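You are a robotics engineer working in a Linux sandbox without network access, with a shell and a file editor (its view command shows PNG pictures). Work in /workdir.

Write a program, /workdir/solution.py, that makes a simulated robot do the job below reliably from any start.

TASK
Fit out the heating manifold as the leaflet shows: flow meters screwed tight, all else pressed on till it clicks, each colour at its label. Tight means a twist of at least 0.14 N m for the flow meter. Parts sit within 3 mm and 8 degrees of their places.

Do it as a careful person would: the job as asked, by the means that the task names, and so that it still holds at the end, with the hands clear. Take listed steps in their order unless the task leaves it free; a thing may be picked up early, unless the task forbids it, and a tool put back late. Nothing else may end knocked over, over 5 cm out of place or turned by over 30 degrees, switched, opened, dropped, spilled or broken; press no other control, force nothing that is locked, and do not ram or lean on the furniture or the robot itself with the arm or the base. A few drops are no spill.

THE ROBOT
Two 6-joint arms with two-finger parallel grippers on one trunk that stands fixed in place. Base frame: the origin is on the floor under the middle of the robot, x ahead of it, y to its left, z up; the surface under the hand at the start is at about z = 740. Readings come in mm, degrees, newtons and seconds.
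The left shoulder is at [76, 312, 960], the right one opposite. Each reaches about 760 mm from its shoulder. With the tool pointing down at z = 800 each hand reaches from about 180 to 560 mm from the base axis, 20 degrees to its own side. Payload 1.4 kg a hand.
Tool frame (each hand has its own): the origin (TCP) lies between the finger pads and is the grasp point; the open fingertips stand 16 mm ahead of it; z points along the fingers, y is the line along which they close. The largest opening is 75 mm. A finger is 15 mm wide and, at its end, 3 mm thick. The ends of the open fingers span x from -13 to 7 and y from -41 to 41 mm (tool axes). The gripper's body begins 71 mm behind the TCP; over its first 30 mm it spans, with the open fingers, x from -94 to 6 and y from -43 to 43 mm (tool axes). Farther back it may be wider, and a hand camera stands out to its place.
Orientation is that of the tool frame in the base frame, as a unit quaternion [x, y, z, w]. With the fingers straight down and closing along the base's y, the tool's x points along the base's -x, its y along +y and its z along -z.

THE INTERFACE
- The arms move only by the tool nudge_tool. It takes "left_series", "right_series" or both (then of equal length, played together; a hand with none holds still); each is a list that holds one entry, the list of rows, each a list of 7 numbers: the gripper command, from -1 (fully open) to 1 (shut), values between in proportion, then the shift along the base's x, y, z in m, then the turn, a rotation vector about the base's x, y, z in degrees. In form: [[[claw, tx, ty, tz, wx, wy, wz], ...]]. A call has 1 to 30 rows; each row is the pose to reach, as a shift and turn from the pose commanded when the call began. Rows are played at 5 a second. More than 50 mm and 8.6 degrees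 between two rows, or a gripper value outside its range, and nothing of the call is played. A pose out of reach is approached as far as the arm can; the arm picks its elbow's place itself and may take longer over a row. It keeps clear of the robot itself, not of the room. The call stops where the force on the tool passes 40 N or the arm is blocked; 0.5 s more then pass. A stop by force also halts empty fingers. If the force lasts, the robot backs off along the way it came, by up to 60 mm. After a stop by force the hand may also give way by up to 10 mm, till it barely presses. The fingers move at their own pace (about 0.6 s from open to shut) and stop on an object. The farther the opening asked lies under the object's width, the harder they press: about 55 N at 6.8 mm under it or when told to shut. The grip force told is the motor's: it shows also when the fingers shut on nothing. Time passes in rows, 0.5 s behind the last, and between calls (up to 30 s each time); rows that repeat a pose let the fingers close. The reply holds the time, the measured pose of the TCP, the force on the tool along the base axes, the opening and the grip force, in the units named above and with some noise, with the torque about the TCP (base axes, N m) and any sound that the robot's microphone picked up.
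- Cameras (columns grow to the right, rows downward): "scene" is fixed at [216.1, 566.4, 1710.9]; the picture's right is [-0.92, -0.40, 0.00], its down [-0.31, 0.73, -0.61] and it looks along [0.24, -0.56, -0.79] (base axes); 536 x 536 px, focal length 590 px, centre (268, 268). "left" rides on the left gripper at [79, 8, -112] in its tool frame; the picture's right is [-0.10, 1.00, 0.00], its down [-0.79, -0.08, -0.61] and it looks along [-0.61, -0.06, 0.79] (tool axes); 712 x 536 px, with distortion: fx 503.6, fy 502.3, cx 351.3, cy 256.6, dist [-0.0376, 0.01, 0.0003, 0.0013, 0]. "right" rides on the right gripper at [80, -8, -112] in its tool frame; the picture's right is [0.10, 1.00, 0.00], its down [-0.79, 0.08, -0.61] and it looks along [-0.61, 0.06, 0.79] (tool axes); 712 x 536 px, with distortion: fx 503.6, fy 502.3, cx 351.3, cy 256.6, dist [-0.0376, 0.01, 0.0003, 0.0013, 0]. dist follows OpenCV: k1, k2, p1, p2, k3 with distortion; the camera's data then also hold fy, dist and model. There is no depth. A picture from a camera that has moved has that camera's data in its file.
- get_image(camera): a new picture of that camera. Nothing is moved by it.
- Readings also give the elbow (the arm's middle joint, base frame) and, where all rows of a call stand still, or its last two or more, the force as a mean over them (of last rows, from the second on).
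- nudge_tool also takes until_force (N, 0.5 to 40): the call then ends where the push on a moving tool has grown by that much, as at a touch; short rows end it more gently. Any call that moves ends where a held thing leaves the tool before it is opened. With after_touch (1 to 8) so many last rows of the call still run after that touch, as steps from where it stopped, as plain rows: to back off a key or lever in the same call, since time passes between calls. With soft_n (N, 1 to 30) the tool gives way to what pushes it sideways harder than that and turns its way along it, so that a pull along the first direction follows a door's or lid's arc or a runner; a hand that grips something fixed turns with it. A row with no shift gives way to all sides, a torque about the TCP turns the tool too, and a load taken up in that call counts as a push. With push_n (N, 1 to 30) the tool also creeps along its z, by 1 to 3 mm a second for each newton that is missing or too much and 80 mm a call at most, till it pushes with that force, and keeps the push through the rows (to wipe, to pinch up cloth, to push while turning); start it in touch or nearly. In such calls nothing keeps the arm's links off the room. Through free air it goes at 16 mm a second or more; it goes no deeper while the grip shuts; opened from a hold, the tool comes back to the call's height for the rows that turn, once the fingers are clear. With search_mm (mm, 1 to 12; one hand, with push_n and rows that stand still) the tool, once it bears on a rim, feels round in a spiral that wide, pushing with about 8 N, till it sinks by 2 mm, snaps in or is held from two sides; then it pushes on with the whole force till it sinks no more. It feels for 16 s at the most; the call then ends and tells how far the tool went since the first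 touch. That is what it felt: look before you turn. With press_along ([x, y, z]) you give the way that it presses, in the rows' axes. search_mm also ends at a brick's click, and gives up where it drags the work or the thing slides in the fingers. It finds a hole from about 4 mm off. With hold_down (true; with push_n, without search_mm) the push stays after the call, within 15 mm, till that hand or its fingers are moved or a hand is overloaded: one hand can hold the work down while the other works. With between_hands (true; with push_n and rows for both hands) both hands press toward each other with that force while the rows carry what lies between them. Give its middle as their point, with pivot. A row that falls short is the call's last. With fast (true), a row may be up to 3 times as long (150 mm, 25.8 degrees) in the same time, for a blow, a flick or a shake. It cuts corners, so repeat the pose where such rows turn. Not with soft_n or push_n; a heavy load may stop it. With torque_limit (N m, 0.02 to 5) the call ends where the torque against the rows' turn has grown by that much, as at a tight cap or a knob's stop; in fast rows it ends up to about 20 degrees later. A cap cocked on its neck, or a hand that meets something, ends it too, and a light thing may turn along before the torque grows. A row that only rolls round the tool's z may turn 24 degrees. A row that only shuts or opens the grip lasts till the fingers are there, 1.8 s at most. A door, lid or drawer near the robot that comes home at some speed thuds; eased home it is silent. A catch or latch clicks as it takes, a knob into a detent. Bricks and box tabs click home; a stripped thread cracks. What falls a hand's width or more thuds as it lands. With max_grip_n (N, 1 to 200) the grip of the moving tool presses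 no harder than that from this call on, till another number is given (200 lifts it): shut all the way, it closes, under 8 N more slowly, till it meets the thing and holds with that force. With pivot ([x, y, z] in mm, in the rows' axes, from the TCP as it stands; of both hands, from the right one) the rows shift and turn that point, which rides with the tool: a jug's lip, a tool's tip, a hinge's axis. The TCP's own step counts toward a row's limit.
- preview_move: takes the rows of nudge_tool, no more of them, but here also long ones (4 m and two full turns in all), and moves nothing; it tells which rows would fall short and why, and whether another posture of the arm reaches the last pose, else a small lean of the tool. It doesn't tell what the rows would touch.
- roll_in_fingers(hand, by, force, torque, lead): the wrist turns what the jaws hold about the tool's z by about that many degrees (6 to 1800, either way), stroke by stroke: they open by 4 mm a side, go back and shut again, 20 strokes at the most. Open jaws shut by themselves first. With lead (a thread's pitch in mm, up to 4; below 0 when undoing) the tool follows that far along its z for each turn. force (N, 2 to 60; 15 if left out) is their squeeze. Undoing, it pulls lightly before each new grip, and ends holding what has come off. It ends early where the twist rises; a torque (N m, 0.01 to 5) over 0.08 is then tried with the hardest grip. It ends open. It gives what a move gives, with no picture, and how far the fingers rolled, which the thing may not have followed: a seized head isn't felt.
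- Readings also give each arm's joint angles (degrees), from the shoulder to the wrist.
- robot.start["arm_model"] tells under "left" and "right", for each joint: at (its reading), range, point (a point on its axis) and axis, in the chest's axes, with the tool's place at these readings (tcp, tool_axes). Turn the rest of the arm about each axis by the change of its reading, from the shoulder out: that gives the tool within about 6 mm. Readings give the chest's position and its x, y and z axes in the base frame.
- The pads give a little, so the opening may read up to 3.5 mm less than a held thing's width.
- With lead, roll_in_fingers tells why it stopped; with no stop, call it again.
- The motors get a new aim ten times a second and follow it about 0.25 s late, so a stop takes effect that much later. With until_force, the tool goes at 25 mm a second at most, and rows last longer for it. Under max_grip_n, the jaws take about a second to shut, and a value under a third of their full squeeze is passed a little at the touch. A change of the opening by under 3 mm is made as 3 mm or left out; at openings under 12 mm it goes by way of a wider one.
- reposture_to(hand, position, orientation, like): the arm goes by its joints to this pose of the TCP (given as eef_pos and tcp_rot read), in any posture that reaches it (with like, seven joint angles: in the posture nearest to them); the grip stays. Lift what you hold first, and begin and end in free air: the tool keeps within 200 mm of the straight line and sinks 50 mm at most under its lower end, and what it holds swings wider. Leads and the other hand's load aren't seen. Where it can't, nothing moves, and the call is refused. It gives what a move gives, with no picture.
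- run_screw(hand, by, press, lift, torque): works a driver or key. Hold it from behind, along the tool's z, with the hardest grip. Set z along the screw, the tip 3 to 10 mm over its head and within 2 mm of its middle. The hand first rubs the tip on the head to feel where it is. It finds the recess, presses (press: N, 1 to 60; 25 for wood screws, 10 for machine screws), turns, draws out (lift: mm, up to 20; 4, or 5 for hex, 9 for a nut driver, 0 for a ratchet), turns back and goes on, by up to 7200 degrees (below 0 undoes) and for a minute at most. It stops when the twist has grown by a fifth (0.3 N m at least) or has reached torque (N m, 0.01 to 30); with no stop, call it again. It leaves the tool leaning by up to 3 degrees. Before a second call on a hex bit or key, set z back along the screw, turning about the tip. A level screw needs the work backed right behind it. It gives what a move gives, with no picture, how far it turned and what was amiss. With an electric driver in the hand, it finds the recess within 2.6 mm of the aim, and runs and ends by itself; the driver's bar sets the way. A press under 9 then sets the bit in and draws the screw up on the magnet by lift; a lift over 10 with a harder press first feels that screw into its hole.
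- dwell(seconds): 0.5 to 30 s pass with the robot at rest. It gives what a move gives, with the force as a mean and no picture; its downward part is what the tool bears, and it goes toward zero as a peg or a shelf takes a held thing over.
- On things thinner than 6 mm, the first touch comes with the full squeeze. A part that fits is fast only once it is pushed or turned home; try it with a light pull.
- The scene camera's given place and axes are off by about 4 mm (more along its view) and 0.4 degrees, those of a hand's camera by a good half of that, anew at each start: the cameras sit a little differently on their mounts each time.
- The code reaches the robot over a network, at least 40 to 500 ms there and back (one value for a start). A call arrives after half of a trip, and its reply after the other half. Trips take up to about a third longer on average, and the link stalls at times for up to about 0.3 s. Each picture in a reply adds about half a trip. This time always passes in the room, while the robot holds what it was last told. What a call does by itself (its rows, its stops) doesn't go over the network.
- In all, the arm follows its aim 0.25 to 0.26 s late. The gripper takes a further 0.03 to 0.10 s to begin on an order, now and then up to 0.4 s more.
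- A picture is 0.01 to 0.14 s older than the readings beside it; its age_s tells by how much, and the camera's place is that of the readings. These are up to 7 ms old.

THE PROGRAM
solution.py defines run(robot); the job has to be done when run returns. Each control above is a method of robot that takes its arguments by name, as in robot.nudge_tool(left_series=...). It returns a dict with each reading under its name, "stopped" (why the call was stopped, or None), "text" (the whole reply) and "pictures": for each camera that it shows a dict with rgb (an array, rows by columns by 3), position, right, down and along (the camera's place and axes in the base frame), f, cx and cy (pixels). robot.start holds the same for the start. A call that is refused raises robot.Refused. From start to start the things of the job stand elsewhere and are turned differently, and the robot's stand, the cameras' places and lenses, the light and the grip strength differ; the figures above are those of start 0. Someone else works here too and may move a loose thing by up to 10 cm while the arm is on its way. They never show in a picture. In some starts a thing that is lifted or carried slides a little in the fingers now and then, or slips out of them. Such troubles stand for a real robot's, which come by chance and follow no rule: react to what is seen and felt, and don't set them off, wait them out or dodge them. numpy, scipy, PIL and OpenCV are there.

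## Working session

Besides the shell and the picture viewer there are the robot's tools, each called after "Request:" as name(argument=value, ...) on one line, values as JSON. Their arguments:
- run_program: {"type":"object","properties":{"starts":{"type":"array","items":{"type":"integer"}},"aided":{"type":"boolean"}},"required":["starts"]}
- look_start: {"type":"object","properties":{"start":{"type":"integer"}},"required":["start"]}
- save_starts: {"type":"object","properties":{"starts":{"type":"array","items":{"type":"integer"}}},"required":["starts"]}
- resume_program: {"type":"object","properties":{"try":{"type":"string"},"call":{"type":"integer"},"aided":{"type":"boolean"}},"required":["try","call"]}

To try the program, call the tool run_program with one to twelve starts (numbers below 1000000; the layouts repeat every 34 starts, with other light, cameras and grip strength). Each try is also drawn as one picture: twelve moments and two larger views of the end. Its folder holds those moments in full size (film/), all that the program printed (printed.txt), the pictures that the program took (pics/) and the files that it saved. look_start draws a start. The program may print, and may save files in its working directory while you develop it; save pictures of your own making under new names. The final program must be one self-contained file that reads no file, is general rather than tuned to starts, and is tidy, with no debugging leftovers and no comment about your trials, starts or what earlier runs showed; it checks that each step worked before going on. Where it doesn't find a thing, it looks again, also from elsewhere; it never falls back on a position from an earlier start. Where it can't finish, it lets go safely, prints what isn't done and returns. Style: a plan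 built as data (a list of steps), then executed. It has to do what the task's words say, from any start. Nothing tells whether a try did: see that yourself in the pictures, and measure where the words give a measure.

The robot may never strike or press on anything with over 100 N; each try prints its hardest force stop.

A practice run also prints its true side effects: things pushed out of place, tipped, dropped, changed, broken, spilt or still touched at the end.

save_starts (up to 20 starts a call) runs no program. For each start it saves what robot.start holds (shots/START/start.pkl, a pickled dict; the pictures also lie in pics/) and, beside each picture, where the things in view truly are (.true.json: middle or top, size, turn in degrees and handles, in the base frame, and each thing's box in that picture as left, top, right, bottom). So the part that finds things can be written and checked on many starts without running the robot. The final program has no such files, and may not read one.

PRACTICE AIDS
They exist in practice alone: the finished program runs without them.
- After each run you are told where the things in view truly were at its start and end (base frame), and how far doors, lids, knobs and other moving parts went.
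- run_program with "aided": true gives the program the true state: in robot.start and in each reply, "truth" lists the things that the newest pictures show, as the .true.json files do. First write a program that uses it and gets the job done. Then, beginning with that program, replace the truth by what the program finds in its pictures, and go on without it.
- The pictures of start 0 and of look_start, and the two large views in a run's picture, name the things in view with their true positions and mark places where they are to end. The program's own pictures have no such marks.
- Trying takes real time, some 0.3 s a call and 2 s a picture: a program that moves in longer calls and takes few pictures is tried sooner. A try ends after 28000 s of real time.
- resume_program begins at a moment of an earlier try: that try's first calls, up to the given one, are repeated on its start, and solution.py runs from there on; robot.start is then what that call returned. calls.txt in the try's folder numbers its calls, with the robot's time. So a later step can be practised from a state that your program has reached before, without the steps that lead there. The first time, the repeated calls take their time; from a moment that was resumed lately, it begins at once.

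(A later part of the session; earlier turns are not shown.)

View /workdir/tmp/end043b_0.png

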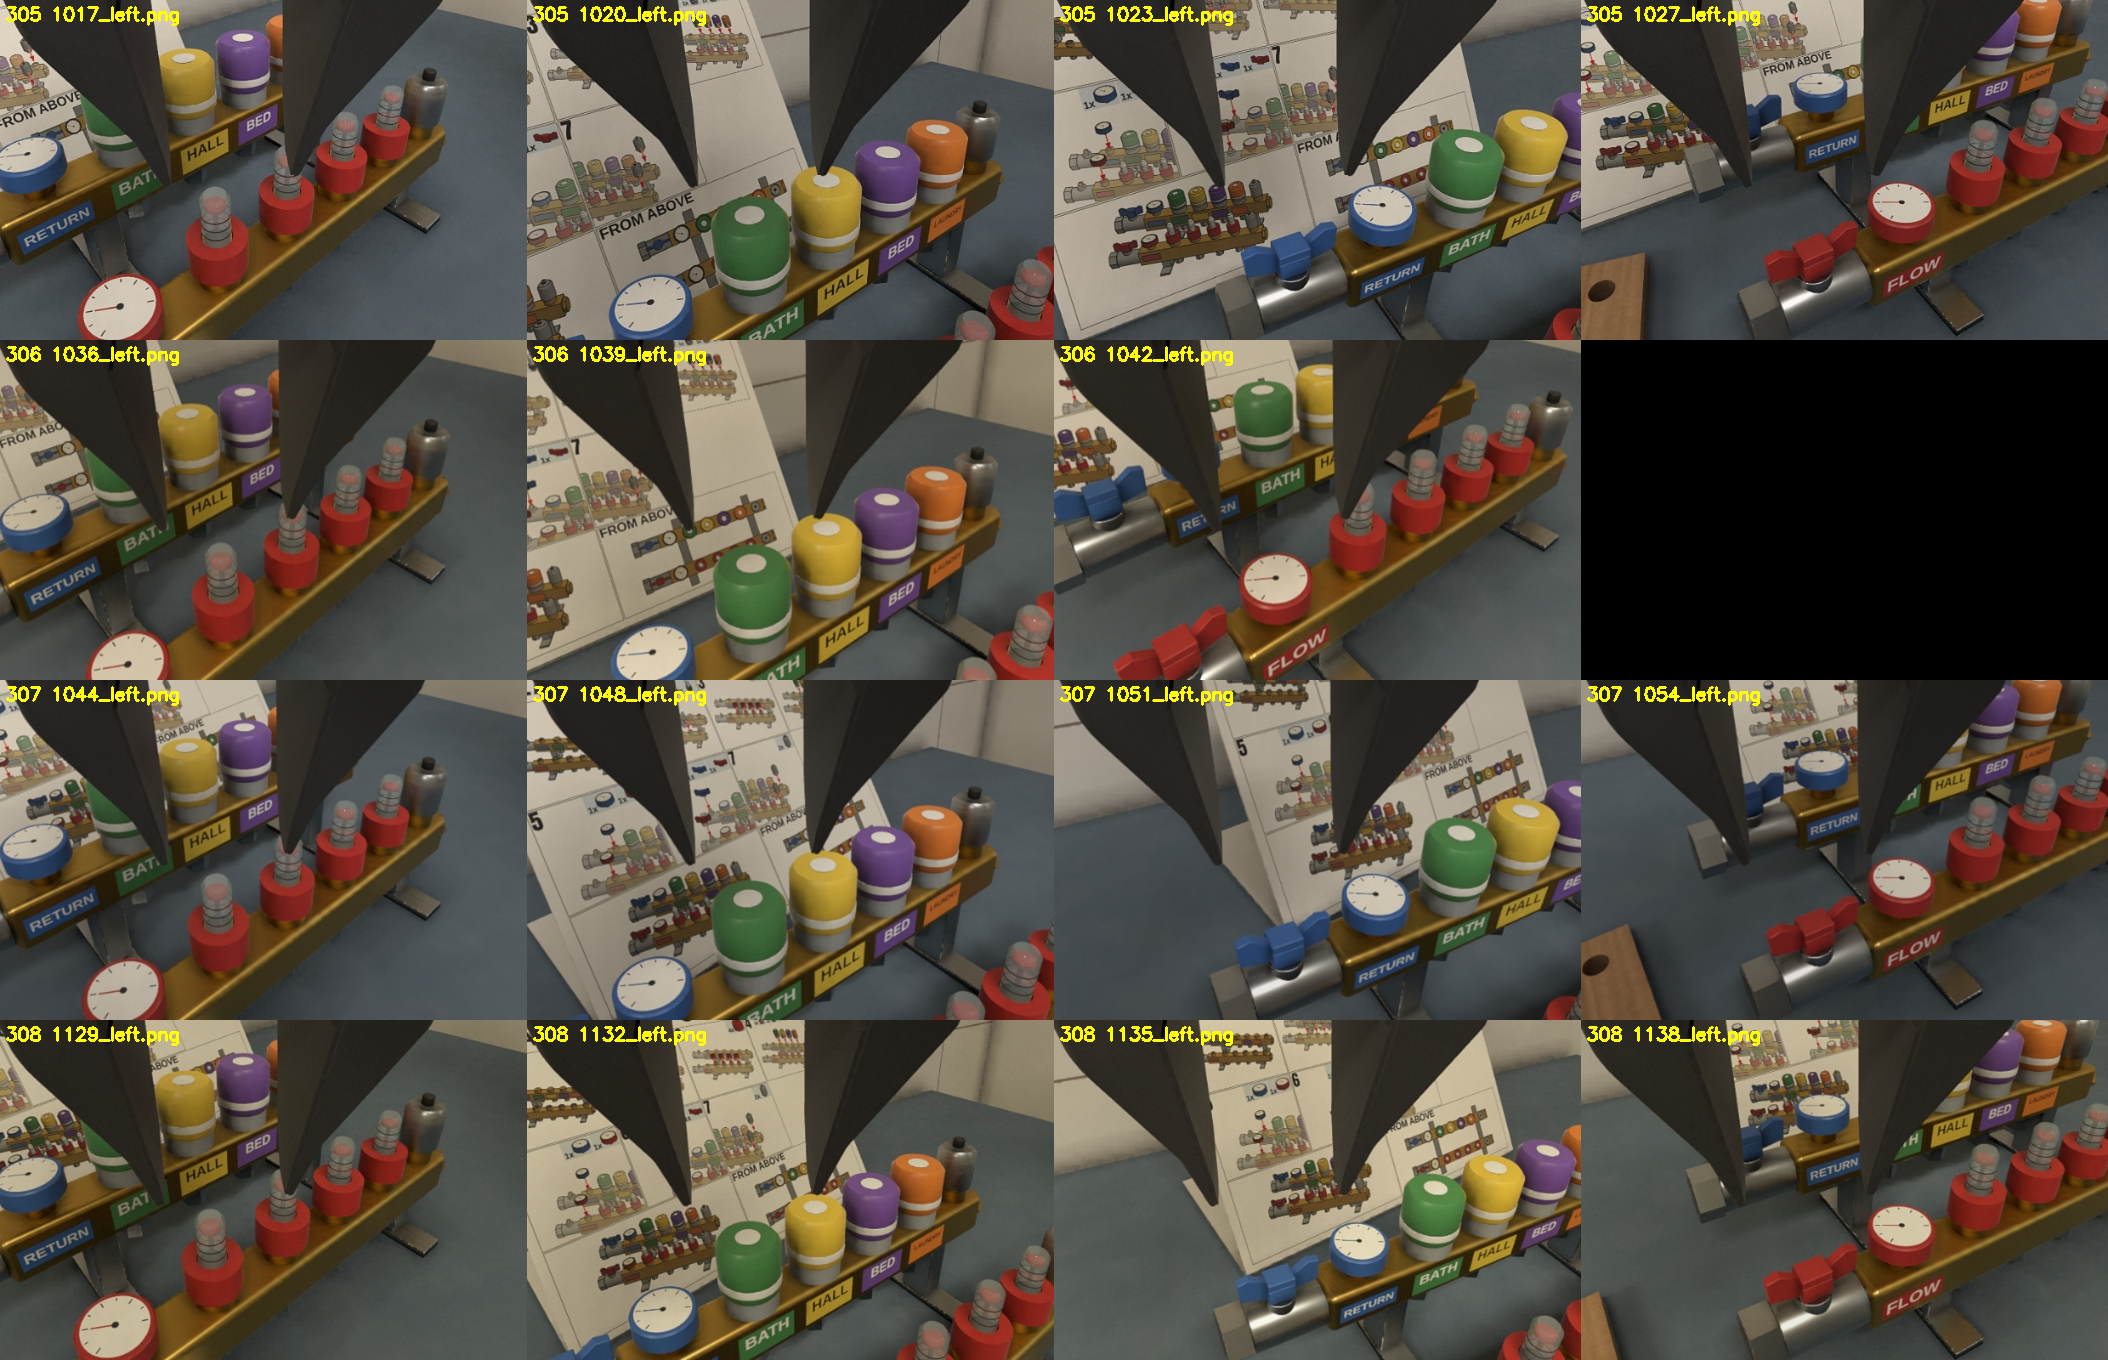

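View /workdir/tmp/end043b_1.png

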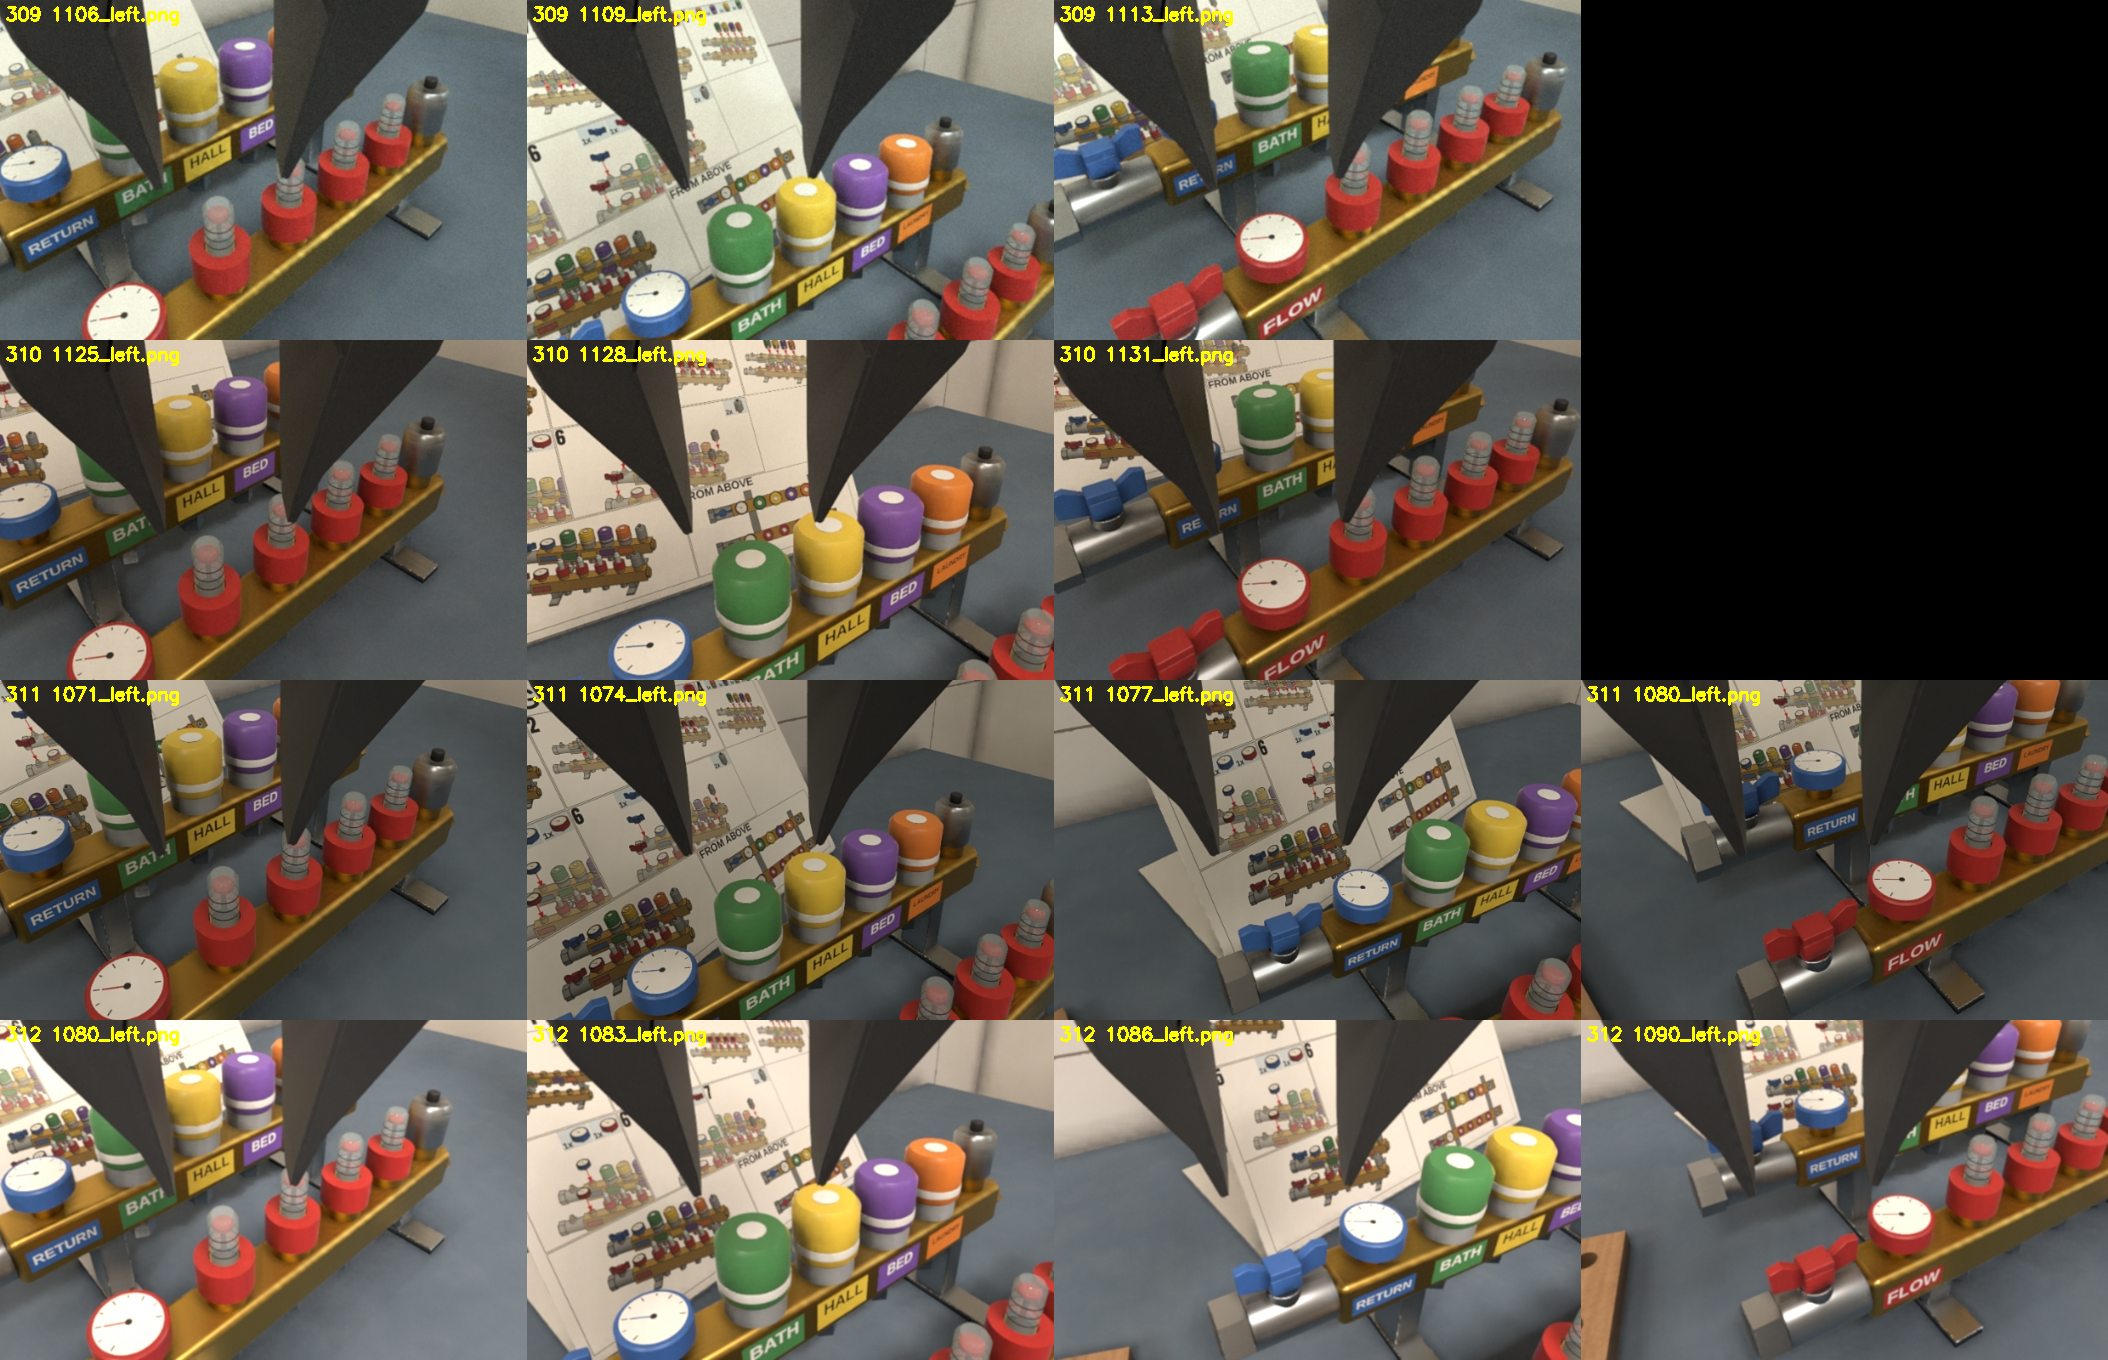

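View /workdir/tmp/end043b_2.png

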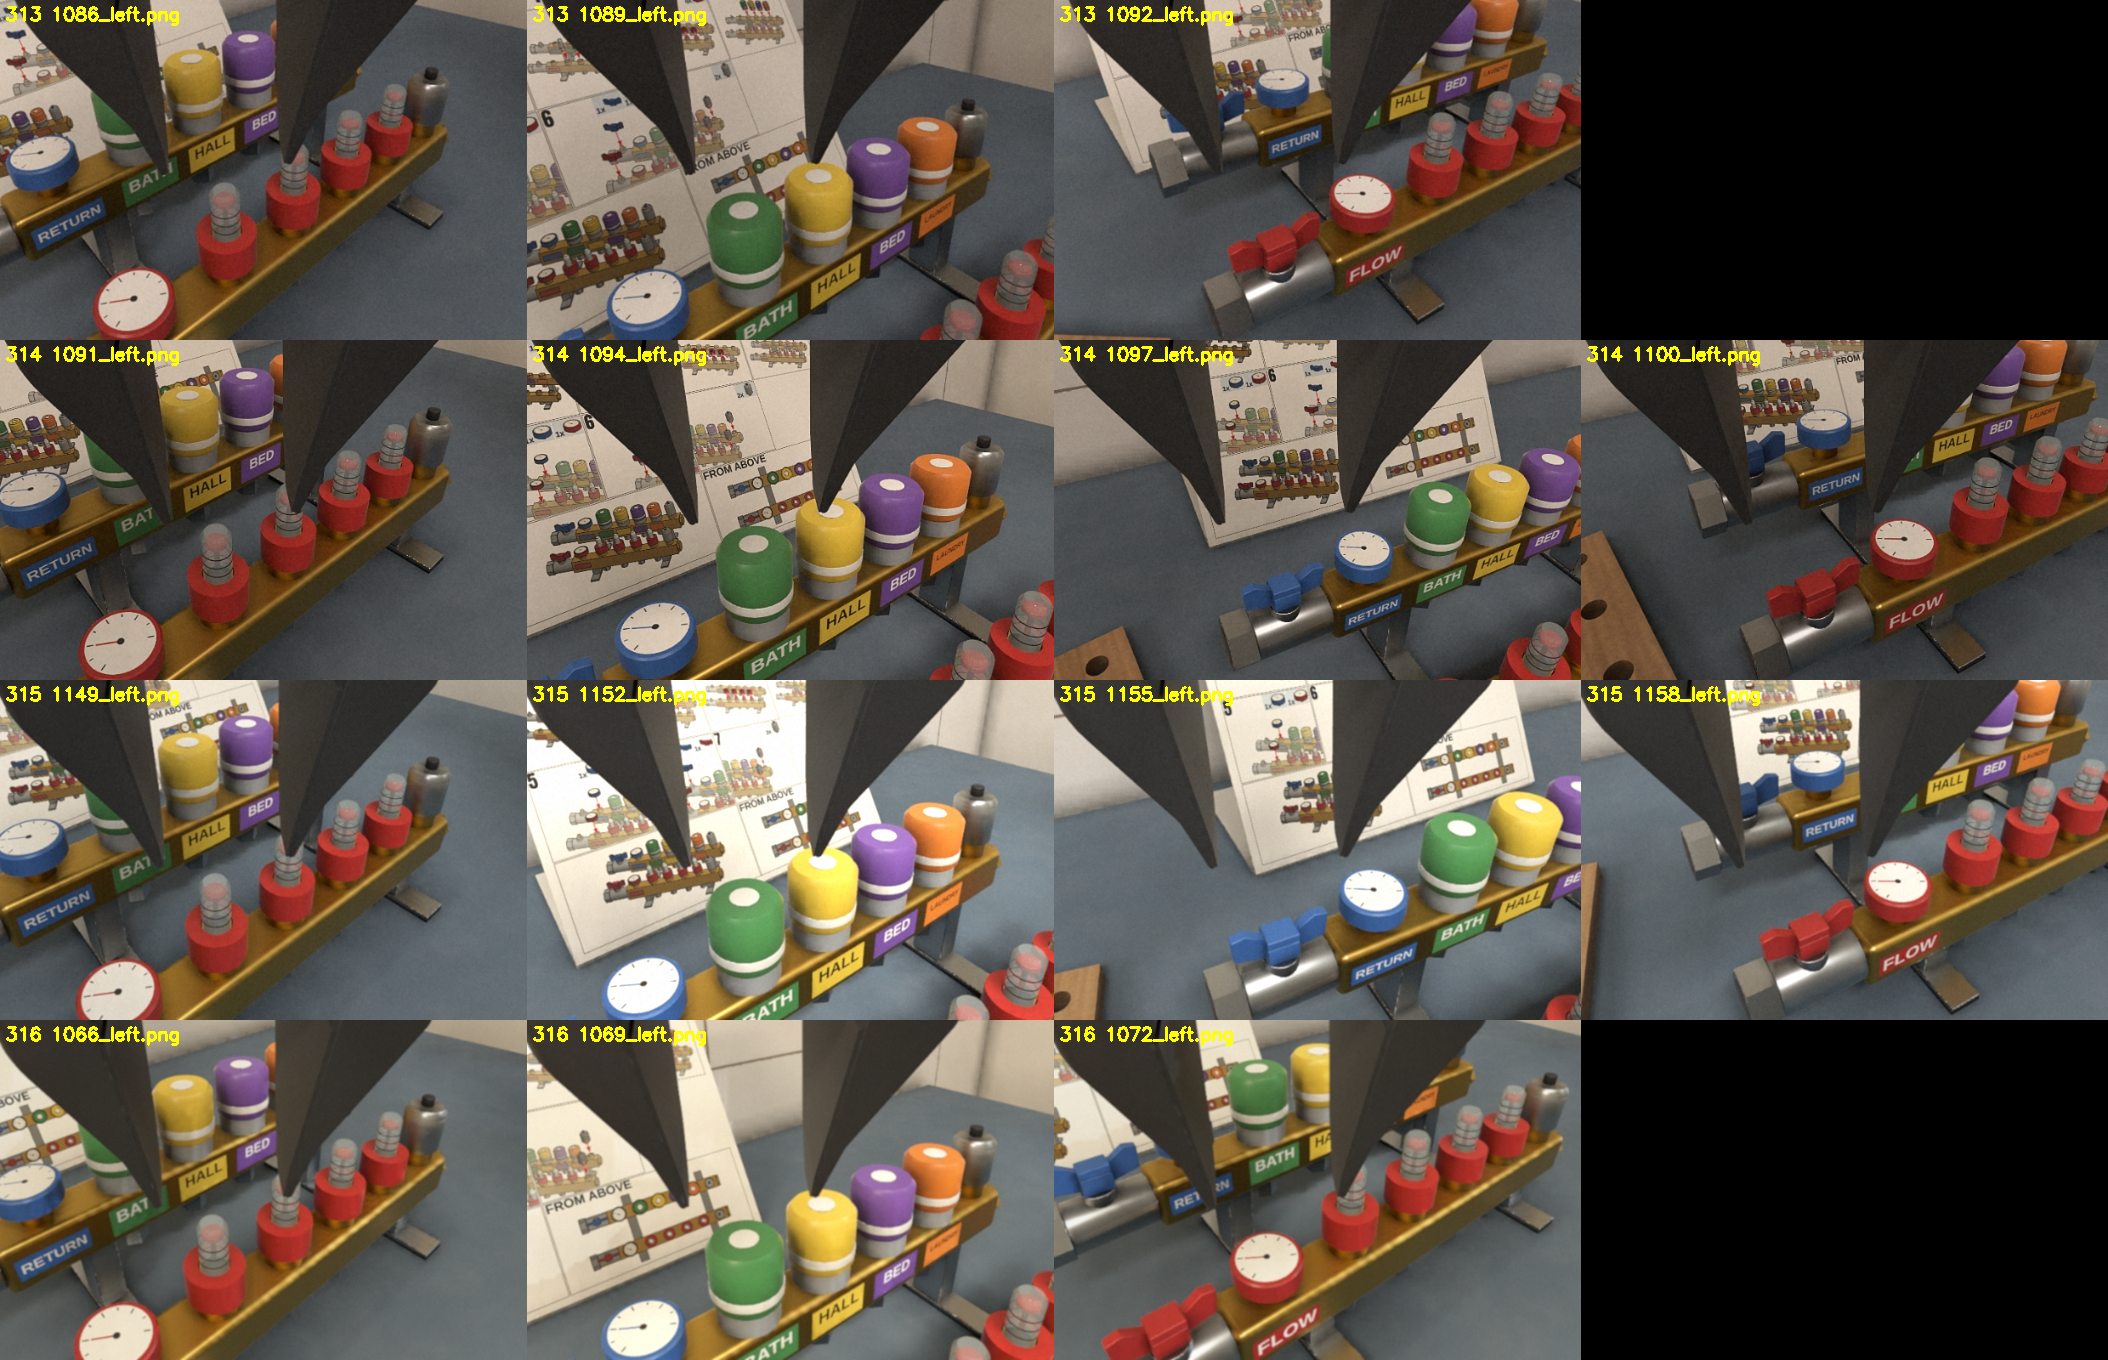

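```bash
cd /workdir; python3 -m py_compile solution.py && echo compiles; for s in 305 310 316; do cmp solution.py runs/043_start$s/solution.py && echo "same as run $s"; done; grep -n -E "open\(|imread|imwrite|pickle|np\.load|np\.save|truth|say\(|time\.sleep|^import|^from" solution.py; echo ---; grep -n -i -E "tight|torque|click" solution.py | head -50
```

```text
compiles
same as run 305
same as run 310
same as run 316
6:import itertools
7:from collections import Counter
8:from contextlib import suppress
9:from dataclasses import dataclass, replace
10:from functools import cached_property, lru_cache, partial
12:import cv2
13:import numpy as np
14:from scipy.optimize import linear_sum_assignment
15:from scipy.spatial import ConvexHull
16:from scipy.spatial.transform import Rotation
1420:    def is_open(links, margin=40):
1439:        ends = ([n for n, links in enumerate(side) if is_open(links, margin)]
1444:            if all(is_open(links, margin) for links in np.linspace(rise[up], fall[down], count)):
---
3:Lengths are in mm, angles in degrees, forces in N and torques in N m.  A pose
239:    def weight_torques(self, q):
248:        torques = (hinges * np.cross(moments, -0.00981 * UP)).sum(1)
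249:        return torques * (1, 1, 1, 1, 2, 1)
801:        load = self.chain.weight_torques(q) + Chain.STIFFNESS * lag
1219:        """How far the joints yield to a force and a torque on the tool."""
1221:        torques = self.slopes(links, point).T @ (load * np.repeat([0.18 / np.pi, 1], 3))
1222:        return torques / Chain.STIFFNESS
1233:        bearing = self.LOAD_FRICTION * abs(self.chain.weight_torques(q))
1350:        return self.reply[f"{self.side}_ft_torque"][2]
1940:    FORCES = (25, 31, 37)   # for a part to click, tried in turn
1942:    TIGHT = 0.27            # the leaflet's twist, and the wrist's friction on top
1965:                    (self.tighten if step.fastening == "screw in" else self.press_again)(step)
2164:        """Gets the held part into its socket, and presses it home if it clicks."""
2190:        """Pushes harder and harder till the part clicks."""
2198:            if "snap" in arm.sounds or "click" in arm.sounds:
2221:    def tighten(self, step):
2249:                if twist > self.TIGHT:
2258:            raise Trouble("the meter does not get tight")
```

```bash
cd /workdir; sed -n 1936,1990p solution.py; sed -n 2160,2335p solution.py
```

```text
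class Fitter(Lookout):
    """Carries out the steps of the plan."""

    FORCES = (25, 31, 37)   # for a part to click, tried in turn
    PITCH = 1.6             # of a flow meter's thread
    TIGHT = 0.27            # the leaflet's twist, and the wrist's friction on top
    # Where to try for a socket, ahead of and beside its seen place.
    PECKS = [(0, 0), (0, 0), (1.5, 0), (-1.5, 0), (3, 0), (-3, 0), (0, 1.3), (0, -1.3),
             (2, 1.3), (-2, -1.3), (2, -1.3), (-2, 1.3)]

    def __init__(self, robot):
        super().__init__(robot)
        self.carry = None       # the one that is under way
        self.stance = None      # the end of it that the hand is working at
        self.shunned = []       # the tool poses at which there was trouble
        self.missed = []        # where a close look did not show a part
        self.last_seen = None   # where the part in hand, or next to be, was last

    def carry_out(self, step, wanted):
        """Does one step; wanted parts of its sort should still be loose."""
        self.shunned, self.missed, self.patience = [], [], self.PATIENCE
        self.last_seen = step.part and step.seat[:3, 3]
        for _ in range(8):
            try:
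                self.recover()
                if step.part not in self.scene.parts:
                    self.mount(step, wanted)
                if step.part.state == "seated":
                    (self.tighten if step.fastening == "screw in" else self.press_again)(step)
                return
            except (Trouble, self.robot.Refused) as trouble:
                print(f"Trying to {step}: {trouble}.")
                if self.stance:
                    self.shunned.append(self.stance.tool)
                    self.stance = None
        raise Trouble(f"gave up trying to {step}")

    def recover(self):
        """Gets both hands empty and off the things."""
        for arm in self.arms:
            if arm.held and not arm.grips(arm.grip.width):
                self.scene.parts.remove(arm.held)
                self.last_seen, arm.held = arm.tool[:3, 3], None
                self.shunned, self.patience = [], self.PATIENCE
                arm.set_fingers(arm.grip.width + PICK_PLAY)
            if arm.held:
                self.put_aside(arm)

    def mount(self, step, wanted):
        """Brings a part to the step's seat, by way of the table if need be."""
        for _ in range(8):
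            seen = self.last_seen
            if seen is not None and np.linalg.norm(seen - step.seat[:3, 3]) < 90:
                self.look_into(step)
            self.inspect(arm, view)
        return seat if manifold is None else manifold @ seat

    def insert(self, arm, step):
        """Gets the held part into its socket, and presses it home if it clicks."""
        kind, part = step.kind, arm.held
        over = arm.tool_for(raised(step.seat, kind.rim + 30))
        self.travel(arm, over if arm.reaches(over) else raised(self.stance.tool, kind.rim + 30))
        seat = self.sight(arm, step.seat)
        for peck in self.PECKS:
            arm.slide(arm.tool_for(raised(seat, kind.rim + 8)), 5)
            seat = self.sight(arm, step.seat)
            foot = arm.in_hand[:3, 3]
            mouth = seat[:3, 3] + spin(2, heading(arm.tool)) @ (*peck, kind.rim)
            arm.settle(foot, mouth, 0.8)
            arm.lower(foot, mouth - 12 * UP)
            depth = mouth[2] - arm.part_pose[2, 3]
            if not arm.grips(arm.grip.width):
                raise Trouble("the part has left the fingers")
            if depth > kind.sink:
                if step.fastening == "screw in":
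                    part.state = "seated"
                    return raised(seat, kind.bite)
                if self.press(arm, seat):
                    part.state = "fast"
                    return seat
        arm.slide(arm.tool_for(raised(seat, kind.rim + 30)), 5)
        raise Trouble("the part does not go home")

    def press(self, arm, seat):
        """Pushes harder and harder till the part clicks."""
        kind = arm.held.kind
        if kind.rim > 20:
            arm.slide(arm.tool_for(raised(seat, kind.bite)), 4)
        if arm.part_pose[2, 3] - seat[2, 3] > kind.bite + 8:
            return False
        for force in self.FORCES:
            arm.push(arm.tool_for(seat), arm.in_hand[:3, 3], force)
            if "snap" in arm.sounds or "click" in arm.sounds:
                return True
        return False

    def press_again(self, step):
        """Presses on a part that has come up from its seat."""
        planner = Planner(self.arms, step.part, self.scene.obstacles(step.part), self.shunned)
        self.carry = planner.carry(step.seat, step.seat, -np.inf)
        if self.carry is None:
            raise Trouble("no hand can get at the part")
        arm = self.grasp(self.carry)
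        self.press(arm, self.sight(arm, step.seat))
        self.release(arm, step.seat)
        step.part.state = "fast"

    def release(self, arm, where):
        """Lets the held part go where it stands, and backs off."""
        part = arm.held
        arm.relax()
        arm.held, part.pose = None, where
        arm.set_fingers(arm.grip.width + PLACE_PLAY + 2)
        arm.slide(backed(arm.tool, 55), 7)

    def tighten(self, step):
        """Screws a flow meter in, stroke by stroke.  The fingers squeeze so
        lightly that they slip on it before its thread can strip."""
        part = step.part
        hold, yaws = best_turning(self.arms, step.seat, self.scene.obstacles(part))
        if len(yaws) < 5:
            raise Trouble("no hand has room to turn the meter")
        arm, wide = hold.arm, hold.grip.width + 12
        arm.opening = wide
        self.travel(arm, backed(hold.tool(step.seat, yaws[0]), 50))
        seat = self.sight(arm, step.seat)

        def tool(yaw):
            return hold.tool(raised(seat, max(0, METER.bite - part.turned * self.PITCH / 360)), yaw)

        arm.slide(tool(yaws[0]), 8)
        while part.state != "fast" and part.turned < 2600:
            arm.close_in(hold.point, apply(tool(yaws[0]), hold.point), 2)
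            arm.set_fingers(0, max_grip_n=17 + max(0, part.turned - 1200) / 100)
            arm.play([arm.aim] * 2)
            if not arm.grips(hold.grip.width):
                break
            done = 0
            while part.state != "fast" and done < len(yaws) - 1:
                piece = yaws[done + 1:done + (30 if part.turned < 750 else 7)]
                path = [arm.reach(tool(yaw)) for yaw in piece]
                twist = arm.twist(path, hold.point)
                done, part.turned = done + len(piece), part.turned + 6 * len(piece)
                if twist > self.TIGHT:
                    part.state = "fast"
            arm.relax()
            arm.set_fingers(wide)
            if part.state != "fast":
                arm.follow([arm.reach(tool(yaw)) for yaw in yaws[done - 1::-1]])
        arm.set_fingers(wide)
        arm.slide(backed(arm.tool, 55), 7)
        if part.state != "fast":
            raise Trouble("the meter does not get tight")

    def withdraw(self):
        """Leaves both hands empty, open and clear of the work."""
        for arm in self.arms * 2:
            for move in (self.recover, partial(self.park, arm)):
                with suppress(Trouble, self.robot.Refused):
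                    move()


# ---------------------------------------------------------------- the plan

@dataclass
class Step:
    """One part to be fitted."""
    kind: Kind
    colour: str
    seat: np.ndarray
    fastening: str
    place: str
    part: Part = None       # once one is in that place

    def __str__(self):
        name = f"{self.colour} {self.kind.name}".strip()
        return f"{self.fastening} the {name} at {self.place}"

    @property
    def done(self):
        return self.part is not None and self.part.state == "fast"


def make_plan(rooms):
    """The leaflet's steps in its order, for these colours of the room labels."""
    circuits = [(y, f"circuit {n}") for n, y in enumerate(CIRCUITS, 1)]
    bars = [(colour, *BARS[colour], f"the {name} bar")
            for colour, name in (("blue", "return"), ("red", "flow"))]
    return (
        [Step(METER, "", pose((FLOW_X, y, FLOW_TOP - 11.5)), "screw in", place)
         for y, place in circuits]
        + [Step(COLLAR, "", pose((FLOW_X, y, FLOW_TOP - 2.5)), "press on", place)
           for y, place in circuits]
        + [Step(HEAD, colour, pose((RETURN_X, y, RETURN_TOP - 13)), "press on", place)
           for colour, (y, place) in zip(rooms, circuits)]
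        + [Step(GAUGE, colour, pose((x, GAUGE_Y, top - 11.5)), "press on", place)
           for colour, x, top, place in bars]
        + [Step(HANDLE, colour, pose((x, STEM_Y, top - 9.3)), "press on", place)
           for colour, x, top, place in bars]
        + [Step(VENT, "", pose((x, VENT_Y, top - 11.5)), "press on", place)
           for _, x, top, place in bars])


def still_wanted(plan):
    """How many parts of each sort the plan still needs."""
    return Counter((step.kind, step.colour) for step in plan if not step.done)


def run(robot):
    fitter, plan = Fitter(robot), []
    try:
        fitter.survey()
        plan = make_plan(fitter.scene.rooms)
        for sort, count in still_wanted(plan).items():
            fitter.find(*sort, count)
        for _ in range(3):
            for step in plan:
                if not step.done:
                    fitter.carry_out(step, still_wanted(plan)[step.kind, step.colour])
            fitter.review([step.part for step in plan if step.fastening == "press on"])
            if not still_wanted(plan):
                break
    except (Trouble, robot.Refused) as trouble:
        print(f"Stopped: {trouble}.")
    fitter.withdraw()
    undone = [str(step) for step in plan if not step.done] if plan else ["the whole job"]
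    print(f"Not done: {'; '.join(undone)}." if undone else "The manifold is fitted out.")
```

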